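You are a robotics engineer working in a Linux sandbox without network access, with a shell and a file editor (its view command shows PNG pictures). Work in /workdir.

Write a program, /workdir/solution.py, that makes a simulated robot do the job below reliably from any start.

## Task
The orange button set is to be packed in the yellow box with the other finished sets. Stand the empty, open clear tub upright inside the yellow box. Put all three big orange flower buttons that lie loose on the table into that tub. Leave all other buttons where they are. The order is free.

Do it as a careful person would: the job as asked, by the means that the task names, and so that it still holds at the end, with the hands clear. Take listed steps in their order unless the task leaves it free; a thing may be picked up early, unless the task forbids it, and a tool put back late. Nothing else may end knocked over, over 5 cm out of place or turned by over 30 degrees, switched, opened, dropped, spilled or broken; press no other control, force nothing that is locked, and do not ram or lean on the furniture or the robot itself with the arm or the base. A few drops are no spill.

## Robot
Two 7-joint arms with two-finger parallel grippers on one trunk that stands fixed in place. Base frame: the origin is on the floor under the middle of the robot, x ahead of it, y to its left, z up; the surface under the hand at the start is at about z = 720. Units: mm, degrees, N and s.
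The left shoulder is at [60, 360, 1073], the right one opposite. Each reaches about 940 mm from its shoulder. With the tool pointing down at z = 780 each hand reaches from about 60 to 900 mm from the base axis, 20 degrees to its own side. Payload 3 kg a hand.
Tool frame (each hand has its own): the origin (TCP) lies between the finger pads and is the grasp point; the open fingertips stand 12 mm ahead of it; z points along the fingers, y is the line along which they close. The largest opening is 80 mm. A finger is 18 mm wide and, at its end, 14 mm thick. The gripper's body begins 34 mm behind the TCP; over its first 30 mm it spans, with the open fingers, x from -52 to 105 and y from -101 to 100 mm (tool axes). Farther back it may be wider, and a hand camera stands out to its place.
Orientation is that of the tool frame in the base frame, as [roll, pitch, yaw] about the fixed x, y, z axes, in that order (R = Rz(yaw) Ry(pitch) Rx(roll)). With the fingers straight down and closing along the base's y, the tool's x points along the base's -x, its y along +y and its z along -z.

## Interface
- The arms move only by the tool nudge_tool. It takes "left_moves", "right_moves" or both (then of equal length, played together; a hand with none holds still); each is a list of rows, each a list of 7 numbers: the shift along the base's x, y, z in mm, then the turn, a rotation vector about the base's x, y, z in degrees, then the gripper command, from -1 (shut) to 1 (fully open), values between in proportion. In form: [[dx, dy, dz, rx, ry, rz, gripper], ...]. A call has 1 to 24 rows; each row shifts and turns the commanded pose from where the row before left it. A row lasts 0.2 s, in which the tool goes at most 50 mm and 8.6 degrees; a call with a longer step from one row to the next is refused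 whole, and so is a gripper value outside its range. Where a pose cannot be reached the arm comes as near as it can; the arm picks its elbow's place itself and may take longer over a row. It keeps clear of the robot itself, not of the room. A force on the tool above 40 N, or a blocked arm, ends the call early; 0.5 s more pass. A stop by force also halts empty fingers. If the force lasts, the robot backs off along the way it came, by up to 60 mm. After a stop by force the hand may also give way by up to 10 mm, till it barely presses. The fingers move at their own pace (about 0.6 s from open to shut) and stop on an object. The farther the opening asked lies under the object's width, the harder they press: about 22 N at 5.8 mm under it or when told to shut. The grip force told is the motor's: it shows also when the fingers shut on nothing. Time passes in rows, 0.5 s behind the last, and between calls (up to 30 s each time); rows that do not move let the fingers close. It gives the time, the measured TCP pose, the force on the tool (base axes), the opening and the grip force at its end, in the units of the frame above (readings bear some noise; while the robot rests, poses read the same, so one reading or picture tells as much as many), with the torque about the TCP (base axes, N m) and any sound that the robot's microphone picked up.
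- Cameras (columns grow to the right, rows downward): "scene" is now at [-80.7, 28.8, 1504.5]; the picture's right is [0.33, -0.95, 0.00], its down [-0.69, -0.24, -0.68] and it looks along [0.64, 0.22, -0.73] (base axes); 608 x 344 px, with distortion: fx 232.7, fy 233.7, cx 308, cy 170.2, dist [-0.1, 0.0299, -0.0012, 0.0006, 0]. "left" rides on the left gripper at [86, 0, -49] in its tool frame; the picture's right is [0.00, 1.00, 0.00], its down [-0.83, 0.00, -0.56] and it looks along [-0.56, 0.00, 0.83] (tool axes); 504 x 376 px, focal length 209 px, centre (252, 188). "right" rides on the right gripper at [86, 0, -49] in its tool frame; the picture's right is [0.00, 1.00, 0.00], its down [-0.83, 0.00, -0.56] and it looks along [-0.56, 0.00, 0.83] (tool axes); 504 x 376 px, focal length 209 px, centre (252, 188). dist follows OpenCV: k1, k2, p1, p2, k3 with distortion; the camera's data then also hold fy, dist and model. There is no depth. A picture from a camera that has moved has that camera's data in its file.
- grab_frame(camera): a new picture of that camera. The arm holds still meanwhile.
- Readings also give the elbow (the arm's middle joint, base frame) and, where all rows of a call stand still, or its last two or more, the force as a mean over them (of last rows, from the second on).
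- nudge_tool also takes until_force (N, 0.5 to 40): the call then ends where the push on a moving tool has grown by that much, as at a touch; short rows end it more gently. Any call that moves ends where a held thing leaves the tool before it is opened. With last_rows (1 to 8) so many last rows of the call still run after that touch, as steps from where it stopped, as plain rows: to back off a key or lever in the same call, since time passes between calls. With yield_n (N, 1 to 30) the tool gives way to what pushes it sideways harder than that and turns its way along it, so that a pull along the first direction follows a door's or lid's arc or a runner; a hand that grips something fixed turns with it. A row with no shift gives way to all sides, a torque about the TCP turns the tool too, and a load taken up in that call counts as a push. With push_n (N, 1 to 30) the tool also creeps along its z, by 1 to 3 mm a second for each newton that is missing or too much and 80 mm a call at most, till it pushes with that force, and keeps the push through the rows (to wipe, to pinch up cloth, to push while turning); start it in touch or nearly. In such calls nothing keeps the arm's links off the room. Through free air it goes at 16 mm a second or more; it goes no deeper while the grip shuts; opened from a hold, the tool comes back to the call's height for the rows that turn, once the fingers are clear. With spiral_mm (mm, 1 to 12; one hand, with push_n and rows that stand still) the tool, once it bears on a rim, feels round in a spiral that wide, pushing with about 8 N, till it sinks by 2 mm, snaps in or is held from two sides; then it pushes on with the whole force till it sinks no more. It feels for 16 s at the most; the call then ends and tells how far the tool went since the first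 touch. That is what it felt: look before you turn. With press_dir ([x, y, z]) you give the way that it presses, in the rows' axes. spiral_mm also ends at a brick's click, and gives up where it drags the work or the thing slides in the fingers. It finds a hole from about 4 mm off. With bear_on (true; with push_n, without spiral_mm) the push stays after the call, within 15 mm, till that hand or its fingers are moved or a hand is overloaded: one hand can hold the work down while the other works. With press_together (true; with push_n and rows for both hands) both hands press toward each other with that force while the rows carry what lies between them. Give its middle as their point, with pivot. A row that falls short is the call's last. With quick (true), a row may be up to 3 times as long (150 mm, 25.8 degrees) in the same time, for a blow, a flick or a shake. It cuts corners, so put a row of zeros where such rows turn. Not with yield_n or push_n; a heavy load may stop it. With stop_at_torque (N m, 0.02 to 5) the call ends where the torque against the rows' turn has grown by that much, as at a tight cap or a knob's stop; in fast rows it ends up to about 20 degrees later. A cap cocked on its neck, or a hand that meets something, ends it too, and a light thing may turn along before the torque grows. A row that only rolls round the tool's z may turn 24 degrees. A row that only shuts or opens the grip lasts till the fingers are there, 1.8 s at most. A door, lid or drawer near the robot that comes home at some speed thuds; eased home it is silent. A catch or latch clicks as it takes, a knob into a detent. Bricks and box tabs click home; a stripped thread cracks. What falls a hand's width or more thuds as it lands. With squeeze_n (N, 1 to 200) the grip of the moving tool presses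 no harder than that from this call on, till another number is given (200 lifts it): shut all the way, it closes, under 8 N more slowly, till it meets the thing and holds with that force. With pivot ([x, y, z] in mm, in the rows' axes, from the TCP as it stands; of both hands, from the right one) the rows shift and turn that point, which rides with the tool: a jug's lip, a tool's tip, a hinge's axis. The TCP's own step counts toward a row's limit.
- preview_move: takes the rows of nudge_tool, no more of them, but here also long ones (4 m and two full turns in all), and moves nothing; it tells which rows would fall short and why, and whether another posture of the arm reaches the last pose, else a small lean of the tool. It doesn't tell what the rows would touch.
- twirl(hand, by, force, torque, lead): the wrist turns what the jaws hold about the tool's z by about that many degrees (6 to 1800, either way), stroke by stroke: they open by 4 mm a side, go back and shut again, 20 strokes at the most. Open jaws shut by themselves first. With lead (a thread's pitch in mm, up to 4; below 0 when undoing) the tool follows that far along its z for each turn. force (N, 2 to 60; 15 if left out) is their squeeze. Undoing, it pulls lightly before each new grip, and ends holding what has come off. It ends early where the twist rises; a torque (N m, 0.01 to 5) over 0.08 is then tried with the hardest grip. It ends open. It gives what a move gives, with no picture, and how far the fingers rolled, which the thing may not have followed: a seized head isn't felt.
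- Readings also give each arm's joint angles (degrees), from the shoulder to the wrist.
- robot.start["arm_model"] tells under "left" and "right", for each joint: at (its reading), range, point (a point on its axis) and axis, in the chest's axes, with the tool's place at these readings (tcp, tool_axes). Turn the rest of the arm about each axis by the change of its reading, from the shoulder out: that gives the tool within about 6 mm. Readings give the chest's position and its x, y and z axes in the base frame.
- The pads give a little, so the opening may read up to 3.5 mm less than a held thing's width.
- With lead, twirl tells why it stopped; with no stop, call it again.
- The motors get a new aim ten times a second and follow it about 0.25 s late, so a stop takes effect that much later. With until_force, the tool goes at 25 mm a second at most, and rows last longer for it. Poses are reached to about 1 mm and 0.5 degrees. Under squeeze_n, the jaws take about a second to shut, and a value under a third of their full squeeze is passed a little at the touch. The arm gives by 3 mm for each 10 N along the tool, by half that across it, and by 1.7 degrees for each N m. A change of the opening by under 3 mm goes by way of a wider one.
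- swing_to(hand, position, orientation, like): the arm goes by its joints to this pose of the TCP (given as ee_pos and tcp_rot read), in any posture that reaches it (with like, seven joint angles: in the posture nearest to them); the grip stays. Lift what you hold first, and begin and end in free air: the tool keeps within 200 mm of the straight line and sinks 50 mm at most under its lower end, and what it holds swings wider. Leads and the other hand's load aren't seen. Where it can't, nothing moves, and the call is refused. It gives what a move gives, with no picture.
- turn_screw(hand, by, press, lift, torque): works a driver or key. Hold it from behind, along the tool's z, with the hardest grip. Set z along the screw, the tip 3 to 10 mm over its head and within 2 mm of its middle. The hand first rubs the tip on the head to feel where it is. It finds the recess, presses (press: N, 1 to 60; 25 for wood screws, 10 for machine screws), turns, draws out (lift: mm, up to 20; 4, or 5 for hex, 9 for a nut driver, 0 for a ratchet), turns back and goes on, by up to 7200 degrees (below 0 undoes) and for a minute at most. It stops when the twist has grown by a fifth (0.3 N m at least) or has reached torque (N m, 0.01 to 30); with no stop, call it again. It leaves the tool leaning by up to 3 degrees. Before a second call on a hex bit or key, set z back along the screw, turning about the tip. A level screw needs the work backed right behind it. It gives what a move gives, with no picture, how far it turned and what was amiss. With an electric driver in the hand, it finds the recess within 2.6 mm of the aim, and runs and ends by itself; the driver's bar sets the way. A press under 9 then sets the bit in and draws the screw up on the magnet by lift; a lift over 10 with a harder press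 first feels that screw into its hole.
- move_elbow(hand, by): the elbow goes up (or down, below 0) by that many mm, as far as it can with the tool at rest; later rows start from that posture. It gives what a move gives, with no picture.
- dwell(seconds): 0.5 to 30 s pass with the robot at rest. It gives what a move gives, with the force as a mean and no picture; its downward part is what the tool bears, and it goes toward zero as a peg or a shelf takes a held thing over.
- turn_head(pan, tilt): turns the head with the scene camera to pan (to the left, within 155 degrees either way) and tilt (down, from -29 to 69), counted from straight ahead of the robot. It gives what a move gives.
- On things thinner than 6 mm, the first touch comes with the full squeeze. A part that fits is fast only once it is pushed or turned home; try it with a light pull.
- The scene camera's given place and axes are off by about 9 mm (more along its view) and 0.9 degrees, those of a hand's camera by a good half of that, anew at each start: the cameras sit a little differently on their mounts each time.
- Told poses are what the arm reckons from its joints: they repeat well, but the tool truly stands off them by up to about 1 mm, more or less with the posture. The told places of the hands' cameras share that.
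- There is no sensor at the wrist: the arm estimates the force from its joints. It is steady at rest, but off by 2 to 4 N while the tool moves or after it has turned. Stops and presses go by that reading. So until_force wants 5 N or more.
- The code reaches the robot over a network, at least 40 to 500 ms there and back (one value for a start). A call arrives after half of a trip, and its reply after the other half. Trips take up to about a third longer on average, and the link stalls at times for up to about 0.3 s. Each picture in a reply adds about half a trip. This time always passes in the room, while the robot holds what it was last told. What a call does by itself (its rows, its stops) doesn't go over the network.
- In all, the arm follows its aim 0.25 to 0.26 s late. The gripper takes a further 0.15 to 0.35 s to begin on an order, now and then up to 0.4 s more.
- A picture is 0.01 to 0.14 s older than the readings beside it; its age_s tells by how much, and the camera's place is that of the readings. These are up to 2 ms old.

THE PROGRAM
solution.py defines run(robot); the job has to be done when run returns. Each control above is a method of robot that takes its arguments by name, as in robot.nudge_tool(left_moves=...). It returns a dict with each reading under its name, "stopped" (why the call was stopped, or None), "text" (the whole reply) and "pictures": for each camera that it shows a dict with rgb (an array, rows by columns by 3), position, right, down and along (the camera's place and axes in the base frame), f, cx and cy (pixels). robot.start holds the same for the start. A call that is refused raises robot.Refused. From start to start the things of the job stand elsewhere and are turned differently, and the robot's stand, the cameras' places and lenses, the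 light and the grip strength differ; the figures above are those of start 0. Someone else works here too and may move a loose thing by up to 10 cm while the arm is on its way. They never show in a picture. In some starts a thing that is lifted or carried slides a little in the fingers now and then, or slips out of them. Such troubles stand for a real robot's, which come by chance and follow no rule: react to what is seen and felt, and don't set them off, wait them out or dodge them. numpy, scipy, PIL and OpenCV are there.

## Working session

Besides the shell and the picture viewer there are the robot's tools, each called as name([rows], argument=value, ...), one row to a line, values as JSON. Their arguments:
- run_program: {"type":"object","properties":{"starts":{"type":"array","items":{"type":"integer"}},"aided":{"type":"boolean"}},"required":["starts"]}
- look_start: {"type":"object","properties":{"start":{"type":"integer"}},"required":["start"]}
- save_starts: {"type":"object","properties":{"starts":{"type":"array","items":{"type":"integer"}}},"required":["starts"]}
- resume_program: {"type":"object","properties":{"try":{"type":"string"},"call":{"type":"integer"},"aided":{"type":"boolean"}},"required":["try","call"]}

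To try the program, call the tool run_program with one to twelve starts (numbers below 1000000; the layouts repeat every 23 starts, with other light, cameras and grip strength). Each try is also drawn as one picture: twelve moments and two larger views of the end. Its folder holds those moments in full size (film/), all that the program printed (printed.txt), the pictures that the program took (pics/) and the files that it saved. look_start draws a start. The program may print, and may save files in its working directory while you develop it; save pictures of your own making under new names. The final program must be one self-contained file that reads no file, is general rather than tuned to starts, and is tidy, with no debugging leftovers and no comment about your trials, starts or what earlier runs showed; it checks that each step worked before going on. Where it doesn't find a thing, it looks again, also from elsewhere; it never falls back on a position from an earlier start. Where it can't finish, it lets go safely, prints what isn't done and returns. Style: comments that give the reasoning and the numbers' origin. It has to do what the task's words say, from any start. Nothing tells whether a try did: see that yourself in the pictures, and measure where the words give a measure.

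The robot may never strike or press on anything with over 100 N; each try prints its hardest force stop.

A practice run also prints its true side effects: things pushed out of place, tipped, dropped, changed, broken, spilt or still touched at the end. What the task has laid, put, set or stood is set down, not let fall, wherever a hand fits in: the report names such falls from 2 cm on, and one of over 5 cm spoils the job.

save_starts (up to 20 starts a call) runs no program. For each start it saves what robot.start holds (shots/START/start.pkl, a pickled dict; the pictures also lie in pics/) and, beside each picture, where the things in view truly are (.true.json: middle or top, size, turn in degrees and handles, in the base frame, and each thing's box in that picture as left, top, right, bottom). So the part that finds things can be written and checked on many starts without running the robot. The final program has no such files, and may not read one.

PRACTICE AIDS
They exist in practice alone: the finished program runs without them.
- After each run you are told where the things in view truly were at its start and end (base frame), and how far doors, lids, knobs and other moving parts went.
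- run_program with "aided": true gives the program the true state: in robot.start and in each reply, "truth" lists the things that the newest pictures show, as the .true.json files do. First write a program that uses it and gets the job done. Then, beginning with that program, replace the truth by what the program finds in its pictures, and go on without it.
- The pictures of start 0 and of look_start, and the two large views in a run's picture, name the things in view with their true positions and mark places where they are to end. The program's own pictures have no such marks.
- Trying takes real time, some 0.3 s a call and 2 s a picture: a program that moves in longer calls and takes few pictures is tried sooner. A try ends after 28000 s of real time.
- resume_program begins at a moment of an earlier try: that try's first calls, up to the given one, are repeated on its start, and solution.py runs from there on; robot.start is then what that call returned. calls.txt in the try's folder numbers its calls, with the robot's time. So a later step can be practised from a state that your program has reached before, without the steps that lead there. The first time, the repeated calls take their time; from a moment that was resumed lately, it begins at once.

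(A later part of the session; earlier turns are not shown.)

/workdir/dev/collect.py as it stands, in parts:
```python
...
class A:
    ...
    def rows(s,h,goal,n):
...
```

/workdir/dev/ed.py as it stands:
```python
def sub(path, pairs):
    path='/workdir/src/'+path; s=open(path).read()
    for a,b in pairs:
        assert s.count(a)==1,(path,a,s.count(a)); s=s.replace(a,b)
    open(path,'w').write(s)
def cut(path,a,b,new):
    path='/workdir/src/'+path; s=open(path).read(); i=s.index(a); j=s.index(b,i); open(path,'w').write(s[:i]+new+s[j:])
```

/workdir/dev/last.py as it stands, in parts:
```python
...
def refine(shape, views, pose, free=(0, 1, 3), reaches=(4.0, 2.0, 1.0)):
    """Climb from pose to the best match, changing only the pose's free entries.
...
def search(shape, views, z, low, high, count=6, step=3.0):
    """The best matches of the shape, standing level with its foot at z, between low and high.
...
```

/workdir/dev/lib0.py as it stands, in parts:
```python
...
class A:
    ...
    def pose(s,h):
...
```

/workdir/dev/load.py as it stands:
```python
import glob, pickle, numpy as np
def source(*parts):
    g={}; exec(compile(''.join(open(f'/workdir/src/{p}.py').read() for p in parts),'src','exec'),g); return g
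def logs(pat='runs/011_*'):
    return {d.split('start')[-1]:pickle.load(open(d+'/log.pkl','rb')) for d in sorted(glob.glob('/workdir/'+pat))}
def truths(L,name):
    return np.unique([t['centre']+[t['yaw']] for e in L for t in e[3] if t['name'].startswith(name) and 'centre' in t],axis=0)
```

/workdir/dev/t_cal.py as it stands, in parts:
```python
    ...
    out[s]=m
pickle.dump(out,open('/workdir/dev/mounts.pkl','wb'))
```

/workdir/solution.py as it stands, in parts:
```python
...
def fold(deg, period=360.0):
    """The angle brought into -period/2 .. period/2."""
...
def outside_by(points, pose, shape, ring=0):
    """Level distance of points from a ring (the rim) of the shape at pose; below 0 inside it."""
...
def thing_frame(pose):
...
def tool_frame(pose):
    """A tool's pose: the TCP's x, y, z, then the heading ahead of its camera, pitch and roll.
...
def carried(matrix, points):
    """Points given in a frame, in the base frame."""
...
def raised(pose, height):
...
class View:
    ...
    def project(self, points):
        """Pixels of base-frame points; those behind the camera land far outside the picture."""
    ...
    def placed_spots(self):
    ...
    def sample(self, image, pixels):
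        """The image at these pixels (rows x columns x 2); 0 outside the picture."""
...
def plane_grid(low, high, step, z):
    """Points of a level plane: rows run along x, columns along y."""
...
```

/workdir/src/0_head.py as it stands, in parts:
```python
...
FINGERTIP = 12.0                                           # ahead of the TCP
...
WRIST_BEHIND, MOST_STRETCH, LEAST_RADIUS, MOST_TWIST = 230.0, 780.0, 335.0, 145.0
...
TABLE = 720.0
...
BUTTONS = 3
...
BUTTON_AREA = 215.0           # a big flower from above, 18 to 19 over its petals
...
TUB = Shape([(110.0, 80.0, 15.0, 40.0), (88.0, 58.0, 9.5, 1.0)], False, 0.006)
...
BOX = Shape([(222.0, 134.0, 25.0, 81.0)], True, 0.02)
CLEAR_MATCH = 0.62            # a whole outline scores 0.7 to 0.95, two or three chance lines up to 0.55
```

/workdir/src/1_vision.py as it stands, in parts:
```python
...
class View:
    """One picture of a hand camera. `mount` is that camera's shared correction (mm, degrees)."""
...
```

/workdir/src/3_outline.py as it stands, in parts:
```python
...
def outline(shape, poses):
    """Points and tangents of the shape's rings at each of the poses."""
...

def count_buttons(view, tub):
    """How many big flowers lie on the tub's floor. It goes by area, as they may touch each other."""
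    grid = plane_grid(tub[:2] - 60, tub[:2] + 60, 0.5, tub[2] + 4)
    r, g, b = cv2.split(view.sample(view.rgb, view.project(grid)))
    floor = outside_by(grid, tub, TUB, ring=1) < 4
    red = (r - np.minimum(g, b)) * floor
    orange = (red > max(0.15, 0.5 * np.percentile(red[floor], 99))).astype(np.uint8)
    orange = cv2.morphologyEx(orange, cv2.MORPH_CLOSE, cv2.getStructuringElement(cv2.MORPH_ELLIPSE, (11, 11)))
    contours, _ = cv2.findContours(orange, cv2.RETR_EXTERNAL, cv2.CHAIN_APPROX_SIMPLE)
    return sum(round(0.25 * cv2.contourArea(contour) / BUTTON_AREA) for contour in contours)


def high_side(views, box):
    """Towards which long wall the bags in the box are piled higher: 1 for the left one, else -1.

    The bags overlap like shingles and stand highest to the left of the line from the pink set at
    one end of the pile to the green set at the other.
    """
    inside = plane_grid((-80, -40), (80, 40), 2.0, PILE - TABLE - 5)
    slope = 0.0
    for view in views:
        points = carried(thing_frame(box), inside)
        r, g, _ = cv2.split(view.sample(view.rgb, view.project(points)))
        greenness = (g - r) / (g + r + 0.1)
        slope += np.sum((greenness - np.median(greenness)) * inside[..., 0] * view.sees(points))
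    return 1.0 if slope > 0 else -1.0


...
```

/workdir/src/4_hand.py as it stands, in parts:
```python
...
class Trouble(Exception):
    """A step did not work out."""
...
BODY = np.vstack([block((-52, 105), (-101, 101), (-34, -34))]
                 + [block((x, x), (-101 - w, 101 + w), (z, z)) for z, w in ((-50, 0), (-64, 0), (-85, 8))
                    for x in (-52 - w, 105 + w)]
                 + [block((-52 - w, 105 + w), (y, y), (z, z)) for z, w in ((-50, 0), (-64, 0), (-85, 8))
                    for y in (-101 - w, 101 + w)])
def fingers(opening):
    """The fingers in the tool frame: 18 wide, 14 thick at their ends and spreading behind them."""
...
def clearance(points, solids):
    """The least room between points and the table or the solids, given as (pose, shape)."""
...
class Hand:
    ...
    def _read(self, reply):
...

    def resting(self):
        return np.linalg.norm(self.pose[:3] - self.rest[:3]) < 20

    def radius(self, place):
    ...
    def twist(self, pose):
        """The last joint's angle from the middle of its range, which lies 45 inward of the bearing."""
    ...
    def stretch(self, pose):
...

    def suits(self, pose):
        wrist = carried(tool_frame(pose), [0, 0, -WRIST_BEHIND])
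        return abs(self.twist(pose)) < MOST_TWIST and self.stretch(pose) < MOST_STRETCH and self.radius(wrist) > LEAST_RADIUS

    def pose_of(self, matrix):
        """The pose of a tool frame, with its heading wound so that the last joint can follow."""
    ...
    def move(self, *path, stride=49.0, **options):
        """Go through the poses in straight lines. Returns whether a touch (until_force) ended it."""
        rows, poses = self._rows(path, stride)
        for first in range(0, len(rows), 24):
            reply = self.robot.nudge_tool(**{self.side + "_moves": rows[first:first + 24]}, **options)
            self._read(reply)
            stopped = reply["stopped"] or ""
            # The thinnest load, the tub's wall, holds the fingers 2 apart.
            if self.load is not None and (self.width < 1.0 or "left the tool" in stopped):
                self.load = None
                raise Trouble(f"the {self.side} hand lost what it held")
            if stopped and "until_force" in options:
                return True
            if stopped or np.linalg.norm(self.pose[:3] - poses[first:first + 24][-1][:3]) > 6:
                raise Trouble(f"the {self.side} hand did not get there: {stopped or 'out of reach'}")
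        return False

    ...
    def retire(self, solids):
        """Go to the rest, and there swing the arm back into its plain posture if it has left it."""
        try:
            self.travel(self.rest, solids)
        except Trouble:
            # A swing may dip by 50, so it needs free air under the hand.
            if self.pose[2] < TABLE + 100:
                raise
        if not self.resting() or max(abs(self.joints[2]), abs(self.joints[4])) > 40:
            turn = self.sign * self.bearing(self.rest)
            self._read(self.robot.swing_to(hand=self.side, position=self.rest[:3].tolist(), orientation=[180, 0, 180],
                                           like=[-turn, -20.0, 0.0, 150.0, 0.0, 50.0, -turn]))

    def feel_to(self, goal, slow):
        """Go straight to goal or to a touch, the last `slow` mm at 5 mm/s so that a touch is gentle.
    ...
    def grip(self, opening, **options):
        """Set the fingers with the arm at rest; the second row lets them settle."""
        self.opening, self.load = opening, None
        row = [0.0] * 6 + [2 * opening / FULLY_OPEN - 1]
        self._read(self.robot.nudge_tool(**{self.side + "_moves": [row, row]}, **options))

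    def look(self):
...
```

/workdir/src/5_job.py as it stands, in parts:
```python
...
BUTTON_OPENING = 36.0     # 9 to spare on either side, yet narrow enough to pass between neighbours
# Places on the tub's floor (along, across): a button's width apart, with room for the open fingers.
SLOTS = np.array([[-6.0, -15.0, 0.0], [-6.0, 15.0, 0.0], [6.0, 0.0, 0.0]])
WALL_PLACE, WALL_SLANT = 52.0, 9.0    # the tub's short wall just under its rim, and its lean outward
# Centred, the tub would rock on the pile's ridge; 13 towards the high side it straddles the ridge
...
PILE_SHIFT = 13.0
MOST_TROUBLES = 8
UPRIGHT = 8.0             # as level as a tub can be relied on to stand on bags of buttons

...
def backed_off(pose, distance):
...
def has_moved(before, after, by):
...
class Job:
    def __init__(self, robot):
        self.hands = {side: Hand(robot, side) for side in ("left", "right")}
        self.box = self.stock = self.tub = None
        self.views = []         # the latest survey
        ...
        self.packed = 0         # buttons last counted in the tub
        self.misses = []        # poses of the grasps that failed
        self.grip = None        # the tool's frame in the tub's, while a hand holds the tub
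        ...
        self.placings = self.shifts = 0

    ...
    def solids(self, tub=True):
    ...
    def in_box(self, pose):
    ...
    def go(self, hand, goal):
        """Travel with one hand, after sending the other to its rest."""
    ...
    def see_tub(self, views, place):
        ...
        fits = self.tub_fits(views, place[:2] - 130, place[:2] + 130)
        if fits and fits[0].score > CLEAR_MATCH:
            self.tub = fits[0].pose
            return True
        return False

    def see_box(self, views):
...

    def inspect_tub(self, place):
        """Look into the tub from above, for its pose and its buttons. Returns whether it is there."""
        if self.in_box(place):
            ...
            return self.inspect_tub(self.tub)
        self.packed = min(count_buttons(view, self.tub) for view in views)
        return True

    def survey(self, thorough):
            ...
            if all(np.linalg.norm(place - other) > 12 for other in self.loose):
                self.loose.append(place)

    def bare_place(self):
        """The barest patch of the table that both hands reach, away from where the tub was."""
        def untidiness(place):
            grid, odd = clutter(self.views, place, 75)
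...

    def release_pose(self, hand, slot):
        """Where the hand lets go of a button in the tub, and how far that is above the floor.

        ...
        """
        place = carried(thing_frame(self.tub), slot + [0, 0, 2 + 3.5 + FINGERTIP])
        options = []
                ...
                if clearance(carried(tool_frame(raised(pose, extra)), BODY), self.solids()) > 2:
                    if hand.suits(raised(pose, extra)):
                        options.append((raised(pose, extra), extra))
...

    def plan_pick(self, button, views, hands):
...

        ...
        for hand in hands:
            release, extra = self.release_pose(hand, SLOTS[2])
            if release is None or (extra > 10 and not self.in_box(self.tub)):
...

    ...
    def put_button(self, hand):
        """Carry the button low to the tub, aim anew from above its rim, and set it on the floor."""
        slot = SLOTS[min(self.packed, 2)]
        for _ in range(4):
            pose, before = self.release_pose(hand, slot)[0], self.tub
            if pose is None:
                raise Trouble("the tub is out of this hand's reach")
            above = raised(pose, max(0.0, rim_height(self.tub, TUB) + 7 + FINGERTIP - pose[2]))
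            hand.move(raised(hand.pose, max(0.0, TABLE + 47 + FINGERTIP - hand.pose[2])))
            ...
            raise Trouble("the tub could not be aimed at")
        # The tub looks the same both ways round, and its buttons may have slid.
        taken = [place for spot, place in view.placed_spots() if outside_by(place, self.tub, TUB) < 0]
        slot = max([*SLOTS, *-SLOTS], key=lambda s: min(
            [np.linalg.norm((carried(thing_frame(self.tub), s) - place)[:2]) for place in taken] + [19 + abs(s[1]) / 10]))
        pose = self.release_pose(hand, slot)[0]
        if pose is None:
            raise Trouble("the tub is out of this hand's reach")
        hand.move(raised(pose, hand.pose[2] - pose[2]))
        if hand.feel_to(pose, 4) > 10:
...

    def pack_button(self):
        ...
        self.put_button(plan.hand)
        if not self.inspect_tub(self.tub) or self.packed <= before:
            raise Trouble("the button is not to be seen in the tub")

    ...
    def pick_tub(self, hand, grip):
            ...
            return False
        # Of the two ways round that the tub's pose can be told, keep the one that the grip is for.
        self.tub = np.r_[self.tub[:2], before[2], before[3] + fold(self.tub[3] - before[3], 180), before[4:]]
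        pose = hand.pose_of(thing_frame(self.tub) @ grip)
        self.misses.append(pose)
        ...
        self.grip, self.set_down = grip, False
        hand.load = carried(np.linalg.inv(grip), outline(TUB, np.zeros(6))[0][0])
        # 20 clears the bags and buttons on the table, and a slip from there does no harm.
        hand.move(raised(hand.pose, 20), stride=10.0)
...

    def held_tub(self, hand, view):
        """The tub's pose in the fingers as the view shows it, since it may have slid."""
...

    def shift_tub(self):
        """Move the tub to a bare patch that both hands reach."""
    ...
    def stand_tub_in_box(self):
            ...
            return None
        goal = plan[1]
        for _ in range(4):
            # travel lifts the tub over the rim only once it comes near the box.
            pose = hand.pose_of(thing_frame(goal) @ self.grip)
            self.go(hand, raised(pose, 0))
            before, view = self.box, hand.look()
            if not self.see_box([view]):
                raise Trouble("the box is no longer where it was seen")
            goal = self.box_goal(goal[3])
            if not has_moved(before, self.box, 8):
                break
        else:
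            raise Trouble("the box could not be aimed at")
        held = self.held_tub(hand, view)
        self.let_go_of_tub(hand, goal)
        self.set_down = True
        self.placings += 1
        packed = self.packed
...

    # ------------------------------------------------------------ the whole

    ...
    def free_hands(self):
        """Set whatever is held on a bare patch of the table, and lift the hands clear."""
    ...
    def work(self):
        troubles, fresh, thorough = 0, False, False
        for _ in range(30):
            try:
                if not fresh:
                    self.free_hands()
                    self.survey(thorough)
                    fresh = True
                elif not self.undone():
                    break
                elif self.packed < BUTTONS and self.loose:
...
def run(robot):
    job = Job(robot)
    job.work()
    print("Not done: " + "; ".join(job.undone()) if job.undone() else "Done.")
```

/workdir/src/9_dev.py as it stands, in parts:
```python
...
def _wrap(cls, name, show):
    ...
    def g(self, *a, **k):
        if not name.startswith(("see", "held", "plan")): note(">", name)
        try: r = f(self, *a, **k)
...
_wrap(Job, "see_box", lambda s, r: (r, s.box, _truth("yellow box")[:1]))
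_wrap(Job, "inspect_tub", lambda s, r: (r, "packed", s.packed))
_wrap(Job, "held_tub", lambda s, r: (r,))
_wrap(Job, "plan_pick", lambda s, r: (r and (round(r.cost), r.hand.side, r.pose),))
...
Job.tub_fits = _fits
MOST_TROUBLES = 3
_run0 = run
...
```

View /tmp/a.png

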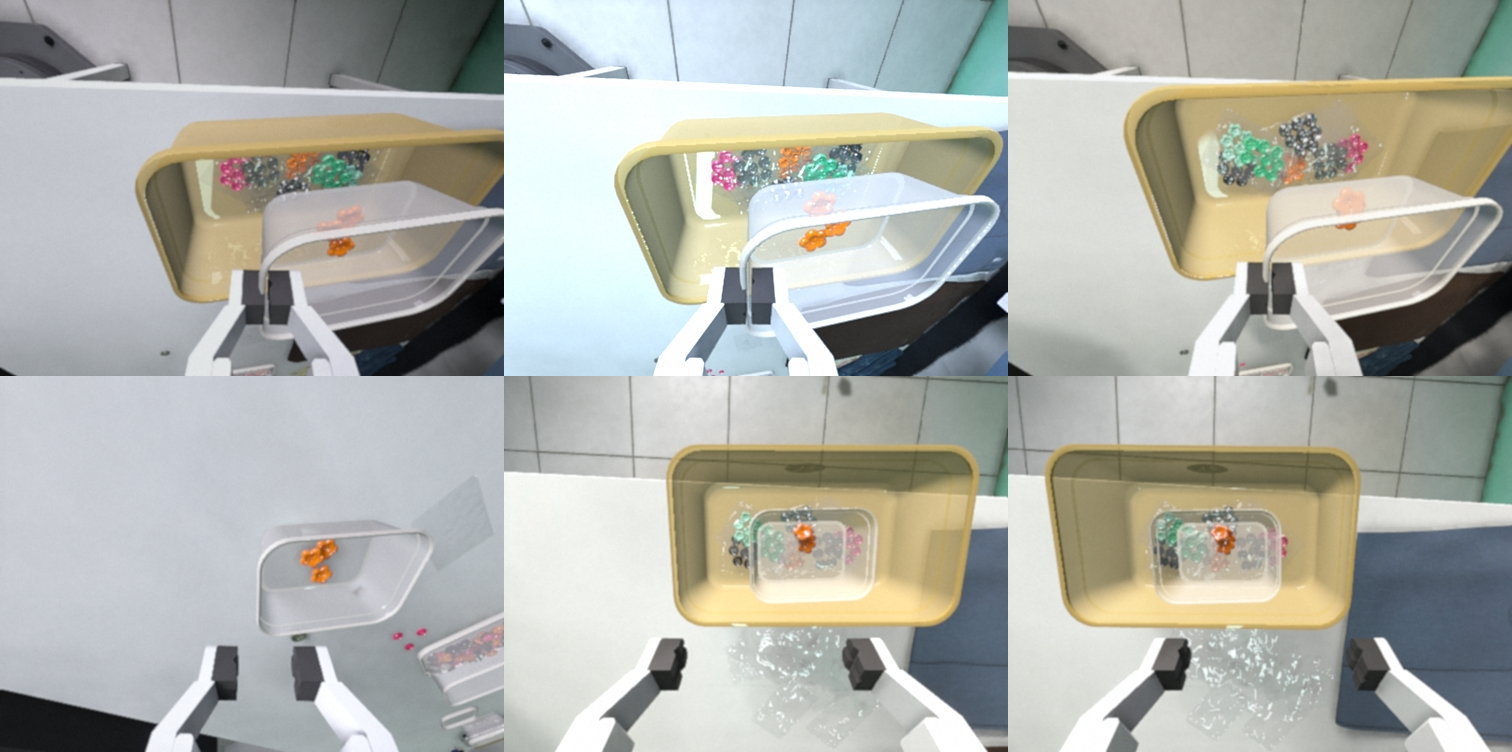

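```bash
cd /workdir; cat > dev/t_box.py <<'EOF'
from load import *
np.set_printoptions(suppress=True, precision=1)
g=source('0_head','1_vision','2_calib','3_outline'); globals().update(g)
for r,L in logs('runs/015_*').items():
    for i,e in enumerate(L):
        if e['tag']!='stand_tub_in_box': continue
        v=View(e['pic'],e['mount'],e['width'])
        t=[t for t in e['truth'] if t['name']=='yellow box' and 'centre' in t][0]
        p=np.r_[t['centre'][:2],720,t['yaw']+90,0,0]
        for sh in (BOX, BOX._replace(yellow=False, faintest=0.006)):
            print(r,i,p[[0,1,3]],'refine',[(f.pose[[0,1,3]],round(f.score,2)) for f in [refine(sh,[v],p)]],'search',[(f.pose[[0,1,3]],round(f.score,2)) for f in search(sh,[v],720,p[:2]-130,p[:2]+130,count=3)])
            rng=np.random.default_rng(0); s=[]
            for k in range(30):
                d=rng.normal(size=2); d*=rng.uniform(15,100)/np.linalg.norm(d); q=p.copy(); q[:2]+=d
                f=refine(sh,[v],q); 
                if np.linalg.norm(f.pose[:2]-p[:2])>6: s.append(f.score)
            print('   wrong max',np.sort(s)[-4:].round(2).tolist())
EOF
cd dev; python3 t_box.py
```

```text
1 31 [668. 104.   3.] refine [(array([668.8, 101.7,   5.4]), 0.6)] search [(array([668.8, 101.7,   5.4]), 0.6), (array([667.6, 125.2,   0.2]), 0.46), (array([704.6, 104.6,   5.9]), 0.37)]
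   wrong max [0.32, 0.33, 0.34, 0.35]
1 31 [668. 104.   3.] refine [(array([668.4, 103. ,   3.2]), 0.91)] search [(array([668.4, 103. ,   3.2]), 0.91), (array([716.3,  46.7,   5.3]), 0.84), (array([777.1,  52.9,   5. ]), 0.66)]
   wrong max [0.55, 0.55, 0.62, 0.7]
14 37 [645. 124. 183.] refine [(array([646.3, 124.4, 183. ]), 0.8)] search [(array([646.2, 124.4,   3. ]), 0.8), (array([711.2, 128.1,   3.4]), 0.48), (array([677.6, 126.2,   3. ]), 0.48)]
   wrong max [0.37, 0.48, 0.48, 0.48]
14 37 [645. 124. 183.] refine [(array([645.5, 124. , 183. ]), 0.9)] search [(array([645.6, 124. ,   3. ]), 0.9), (array([695.7,  36.5,   3.3]), 0.87), (array([757.9,  40.8,   4.5]), 0.6)]
   wrong max [0.63, 0.67, 0.67, 0.69]
9 25 [668. 104.   3.] refine [(array([667.4,  99.7,   3. ]), 0.5)] search [(array([667.5,  99.6,   3.1]), 0.5), (array([699.1, 101.3,   2.6]), 0.43), (array([735.6, 108.4,   6.8]), 0.35)]
   wrong max [0.28, 0.28, 0.32, 0.32]
9 25 [668. 104.   3.] refine [(array([672.6, 103.7,   2.9]), 0.86)] search [(array([672.6, 103.6,   2.9]), 0.86), (array([780.4,  42.2,   4.6]), 0.64), (array([789.3,  39.4,  20.9]), 0.54)]
   wrong max [0.66, 0.67, 0.68, 0.71]
9 32 [668. 104.   3.] refine [(array([667.8,  99.7,   3. ]), 0.49)] search [(array([667.8,  99.6,   3. ]), 0.49), (array([698.9, 101.4,   2.6]), 0.4), (array([736.1, 108.2,   7. ]), 0.37)]
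   wrong max [0.29, 0.29, 0.32, 0.32]
9 32 [668. 104.   3.] refine [(array([672.6, 104. ,   3.2]), 0.87)] search [(array([672.4, 104.1,   3.2]), 0.87), (array([789.8,  42.2,  20. ]), 0.0), (array([769.,  40.,  24.]), 0.0)]
   wrong max [0.61, 0.66, 0.67, 0.73]
```

```bash
cd /workdir/dev; cat > /tmp/e1.py <<'EOF'
import sys; sys.path.insert(0,'/workdir/dev')
from ed import *
# ---- hand
sub('4_hand.py', [
('''    def suits(self, pose):
        wrist = carried(tool_frame(pose), [0, 0, -WRIST_BEHIND])
        return abs(self.twist(pose)) < MOST_TWIST and self.stretch(pose) < MOST_STRETCH and self.radius(wrist) > LEAST_RADIUS
''','''    def suits(self, pose, slack=0.0):
        """Whether the arm reaches the pose; slack spends some of the limits' reserve."""
        wrist = carried(tool_frame(pose), [0, 0, -WRIST_BEHIND])
        return max(abs(self.twist(pose)) - MOST_TWIST, self.stretch(pose) - MOST_STRETCH,
                   LEAST_RADIUS - self.radius(wrist)) < slack
'''),
('''    def resting(self):''','''    def _order(self, control, **arguments):
        """Call a control that moves this arm. Returns why it stopped, or an empty string."""
        try:
            reply = control(**arguments)
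        except self.robot.Refused as refusal:
            raise Trouble(f"a move of the {self.side} hand was refused: {refusal}") from refusal
        self._read(reply)
        return reply["stopped"] or ""

    def resting(self):'''),
('''            reply = self.robot.nudge_tool(**{self.side + "_moves": rows[first:first + 24]}, **options)
            self._read(reply)
            stopped = reply["stopped"] or ""
''','''            stopped = self._order(self.robot.nudge_tool, **{self.side + "_moves": rows[first:first + 24]}, **options)
'''),
('''            if stopped and "until_force" in options:
''','''            if "left the tool" in stopped:
                # The robot may tell of a loss one call after the fingers showed it.
                return self.move(*poses[first:], stride=stride, **options)
            if stopped and "until_force" in options:
'''),
('''            self._read(self.robot.swing_to(hand=self.side, position=self.rest[:3].tolist(), orientation=[180, 0, 180],
                                           like=[-turn, -20.0, 0.0, 150.0, 0.0, 50.0, -turn]))
''','''            self._order(self.robot.swing_to, hand=self.side, position=self.rest[:3].tolist(),
                        orientation=[180, 0, 180], like=[-turn, -20.0, 0.0, 150.0, 0.0, 50.0, -turn])
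'''),
('''        self._read(self.robot.nudge_tool(**{self.side + "_moves": [row, row]}, **options))
''','''        self._order(self.robot.nudge_tool, **{self.side + "_moves": [row, row]}, **options)
'''),
])
# ---- outline
cut('3_outline.py','def count_buttons','def high_side','''def orange_on_floor(view, tub):
    """Points of the tub's floor in its own frame, 0.5 apart, and which of them a button covers."""
    grid = plane_grid((-60, -45), (60, 45), 0.5, 4.0)
    r, g, b = cv2.split(view.sample(view.rgb, view.project(carried(thing_frame(tub), grid))))
    floor = outside_by(grid, np.zeros(6), TUB, ring=1) < 4
    red = (r - np.minimum(g, b)) * floor
    orange = (red > max(0.15, 0.5 * np.percentile(red[floor], 99))).astype(np.uint8)
    # Closing gaps of 5 mm fills in the glints and the thread holes.
    return grid, cv2.morphologyEx(orange, cv2.MORPH_CLOSE, cv2.getStructuringElement(cv2.MORPH_ELLIPSE, (11, 11)))


def count_buttons(view, tub):
    """How many big flowers lie on the tub's floor. It goes by area, as they may touch each other."""
    contours, _ = cv2.findContours(orange_on_floor(view, tub)[1], cv2.RETR_EXTERNAL, cv2.CHAIN_APPROX_SIMPLE)
    return sum(round(0.25 * cv2.contourArea(contour) / BUTTON_AREA) for contour in contours)


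def free_slot(view, tub):
    """The slot, in the tub's frame, where one more button would cover least of the others."""
    grid, orange = orange_on_floor(view, tub)
    # The tub looks the same both ways round, so the slots count both ways too. Under 5 square mm
    # (20 cells) is noise, and then their order decides.
    return min([*SLOTS[:2], *-SLOTS[:2], SLOTS[2], -SLOTS[2]],
               key=lambda slot: max(20, orange[np.linalg.norm((grid - slot)[..., :2], axis=2) < 11].sum()))


''')
sub('0_head.py', [('''CLEAR_MATCH =''','''# Places on the tub's floor (along, across): over a button's width apart, with room for the fingers.
SLOTS = np.array([[-8.0, -15.0, 0.0], [-8.0, 15.0, 0.0], [9.0, 0.0, 0.0]])
CLEAR_MATCH =''')])
# ---- job
sub('5_job.py', [
('''# Places on the tub's floor (along, across): a button's width apart, with room for the open fingers.
SLOTS = np.array([[-6.0, -15.0, 0.0], [-6.0, 15.0, 0.0], [6.0, 0.0, 0.0]])
''',''),
('''MOST_TROUBLES = 8
''','''MOST_TROUBLES = 14        # four things to carry, each with a few tries
'''),
('''        self.misses = []        # poses''','''        self.slot = SLOTS[0]    # where in the tub the next one goes
        self.misses = []        # poses'''),
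('''        if fits and fits[0].score > CLEAR_MATCH:
            self.tub = fits[0].pose
            return True
        return False
''','''        if not fits or fits[0].score < CLEAR_MATCH:
            return False
        # The tub looks the same both ways round; keep to the way that slots and grips were chosen for.
        pose = fits[0].pose
        if abs(fold(pose[3] - place[3])) > 90:
            pose = np.r_[pose[:3], pose[3] + 180, -pose[4:]]
        self.tub = pose
        return True
'''),
('''        self.packed = min(count_buttons(view, self.tub) for view in views)
        return True
''','''        # In the box the finished sets shine through the floor, and a count would mean nothing.
        if not self.in_box(self.tub):
            self.packed, self.slot = count_buttons(views[0], self.tub), free_slot(views[0], self.tub)
        return True
'''),
('''                self.loose.append(place)

''','''                self.loose.append(place)
        if self.in_box(self.tub):
            self.packed = min(self.packed, BUTTONS - len(self.loose))

'''),
('''    def release_pose(self, hand, slot):''','''    def release_pose(self, hand, slack=0.0):'''),
('''slot + [0, 0, 2 + 3.5 + FINGERTIP])''','''self.slot + [0, 0, 2 + 3.5 + FINGERTIP])'''),
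('''hand.suits(raised(pose, extra)):''','''hand.suits(raised(pose, extra), slack):'''),
('''self.release_pose(hand, SLOTS[2])''','''self.release_pose(hand)'''),
('''        slot = SLOTS[min(self.packed, 2)]
        for _ in range(4):
            pose, before = self.release_pose(hand, slot)[0], self.tub
            if pose is None:
                raise Trouble("the tub is out of this hand's reach")
''','''        def aim():
            pose = self.release_pose(hand, slack=8.0)[0]
            if pose is None:
                raise Trouble("the tub is out of this hand's reach")
            return pose

        for _ in range(4):
            pose, before = aim(), self.tub
'''),
('''        # The tub looks the same both ways round, and its buttons may have slid.
        taken = [place for spot, place in view.placed_spots() if outside_by(place, self.tub, TUB) < 0]
        slot = max([*SLOTS, *-SLOTS], key=lambda s: min(
            [np.linalg.norm((carried(thing_frame(self.tub), s) - place)[:2]) for place in taken] + [19 + abs(s[1]) / 10]))
        pose = self.release_pose(hand, slot)[0]
        if pose is None:
            raise Trouble("the tub is out of this hand's reach")
''','''        pose = aim()
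'''),
('''        if not self.inspect_tub(self.tub) or self.packed <= before:
''','''        if self.in_box(self.tub):
            self.packed += 1
        if not self.inspect_tub(self.tub) or self.packed <= before:
'''),
('''        # Of the two ways round that the tub's pose can be told, keep the one that the grip is for.
        self.tub = np.r_[self.tub[:2], before[2], before[3] + fold(self.tub[3] - before[3], 180), before[4:]]
''','''        # One view tells height and lean less well than the two before it.
        self.tub = np.r_[self.tub[:2], before[2], self.tub[3], before[4:]]
'''),
('''        hand.load = carried(np.linalg.inv(grip), outline(TUB, np.zeros(6))[0][0])
''','''        # The tub sags by up to 4 and may slide, so it is reckoned to hang 9 lower than it should.
        hand.load = carried(np.linalg.inv(grip), outline(TUB, raised(np.zeros(6), -9))[0][0])
'''),
])
cut('5_job.py','    def held_tub','    def shift_tub','''    def check_grip(self, hand, view):
        """Correct the grip where the view shows that the tub has slid, by over the fit's noise of 4."""
        matrix = tool_frame(hand.pose) @ np.linalg.inv(self.grip)
        expected = np.r_[matrix[:3, 3], Rotation.from_matrix(matrix[:3, :3]).as_euler("ZYX", degrees=True)]
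        fit = refine(TUB, [view], expected, range(6), (5.0, 3.0, 1.5, 1.0))
        if fit.score > CLEAR_MATCH and np.abs(fit.pose - expected).max() > 4:
            self.grip = np.linalg.inv(thing_frame(fit.pose)) @ tool_frame(hand.pose)
        return fit, expected

    def setting_pose(self, hand, goal):
        """The hand's pose that sets the tub at goal, and how far its body has to stay above that."""
        pose, extra = hand.pose_of(thing_frame(goal) @ self.grip), 0
        while clearance(carried(tool_frame(raised(pose, extra)), BODY), self.solids(tub=False)) < 1:
            extra += 1
        return raised(pose, extra), extra

    def let_go_of_tub(self, hand, goal):
        """Lower the tub to goal or to a touch, part the fingers a little and draw them off its wall."""
        pose = self.setting_pose(hand, goal)[0]
        hand.move(raised(pose, hand.pose[2] - pose[2]))
        # On the table whatever stops the tub also bears it; in the box it may hang on the wall.
        if hand.feel_to(pose, 8) > 10 and self.in_box(goal):
            hand.move(raised(pose, BOX.rings[0][3]), stride=15.0)
            raise Trouble("the tub met something on its way down")
        hand.grip(14.0)
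        self.grip, self.tub = None, goal
        hand.move(backed_off(hand.pose, 25), stride=5.0)
        hand.move(raised(hand.pose, 40))

    def stand_on_table(self, hand, goal):
        self.go(hand, raised(hand.pose_of(thing_frame(goal) @ self.grip), 20))
        self.check_grip(hand, hand.look())
        self.let_go_of_tub(hand, goal)

''')
cut('5_job.py','''        goal = plan[1]
        for _ in range(4):''','    # ------------------------------------------------------------ the whole','''        goal = plan[1]
        # travel keeps the tub low till it comes near the box, and ends above the rim.
        self.go(hand, hand.pose_of(thing_frame(goal) @ self.grip))
        view = hand.look()
        self.check_grip(hand, view)
        if not self.box_is_there(view):
            raise Trouble("the box is no longer where it was seen")
        if self.setting_pose(hand, goal)[1] > 10:
            raise Trouble("the tub has slid too far in the fingers")
        self.let_go_of_tub(hand, goal)
        self.set_down = True
        self.placings += 1
        if not self.inspect_tub(goal):
            raise Trouble("the tub is not to be seen in the box")
        return None

''')
sub('5_job.py', [
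('''    def inspect_tub(self, place):''','''    def box_is_there(self, view):
        """Whether a view past the held tub, which hides too much for measuring, fits the box's pose.

        About half of the rim shows as a yellow border; chance matches reach 0.35.
        """
        here = refine(BOX, [view], self.box)
        best = search(BOX, [view], TABLE, self.box[:2] - 130, self.box[:2] + 130, count=2)[0]
        return not has_moved(self.box, here.pose, 8) and here.score > max(0.36, best.score - 0.1)

    def inspect_tub(self, place):'''),
('''        for _ in range(30):''','''        for _ in range(4 * MOST_TROUBLES):'''),
('''        self.free_hands()
        for hand in self.hands.values():
            hand.retire(self.solids())

''','''
    def withdraw(self):
        """End with both hands empty and at rest; a second and third go follow a slip or a stop."""
        for _ in range(3):
            try:
                self.free_hands()
                for hand in self.hands.values():
                    hand.retire(self.solids())
                return
            except Trouble as trouble:
                print("Withdrawing again, as", trouble)

'''),
('''    job.work()
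''','''    job.work()
    job.withdraw()
'''),
])
sub('9_dev.py', [('''_wrap(Job, "held_tub", lambda s, r: (r,))''','''_wrap(Job, "check_grip", lambda s, r: (r,))
_wrap(Job, "box_is_there", lambda s, r: (r,))'''),('"packed", s.packed','"packed", s.packed, s.slot'),('MOST_TROUBLES = 3','MOST_TROUBLES = 7'),('"held", "plan"','"check", "box_is", "plan"')])
EOF
python3 /tmp/e1.py && rm ../src/8_exp.py; ./build.sh src/9_dev.py; python3 -m pyflakes ../solution.py 2>&1 | head
```

```text
1271 solution.py
python3.13: No module named pyflakes
```

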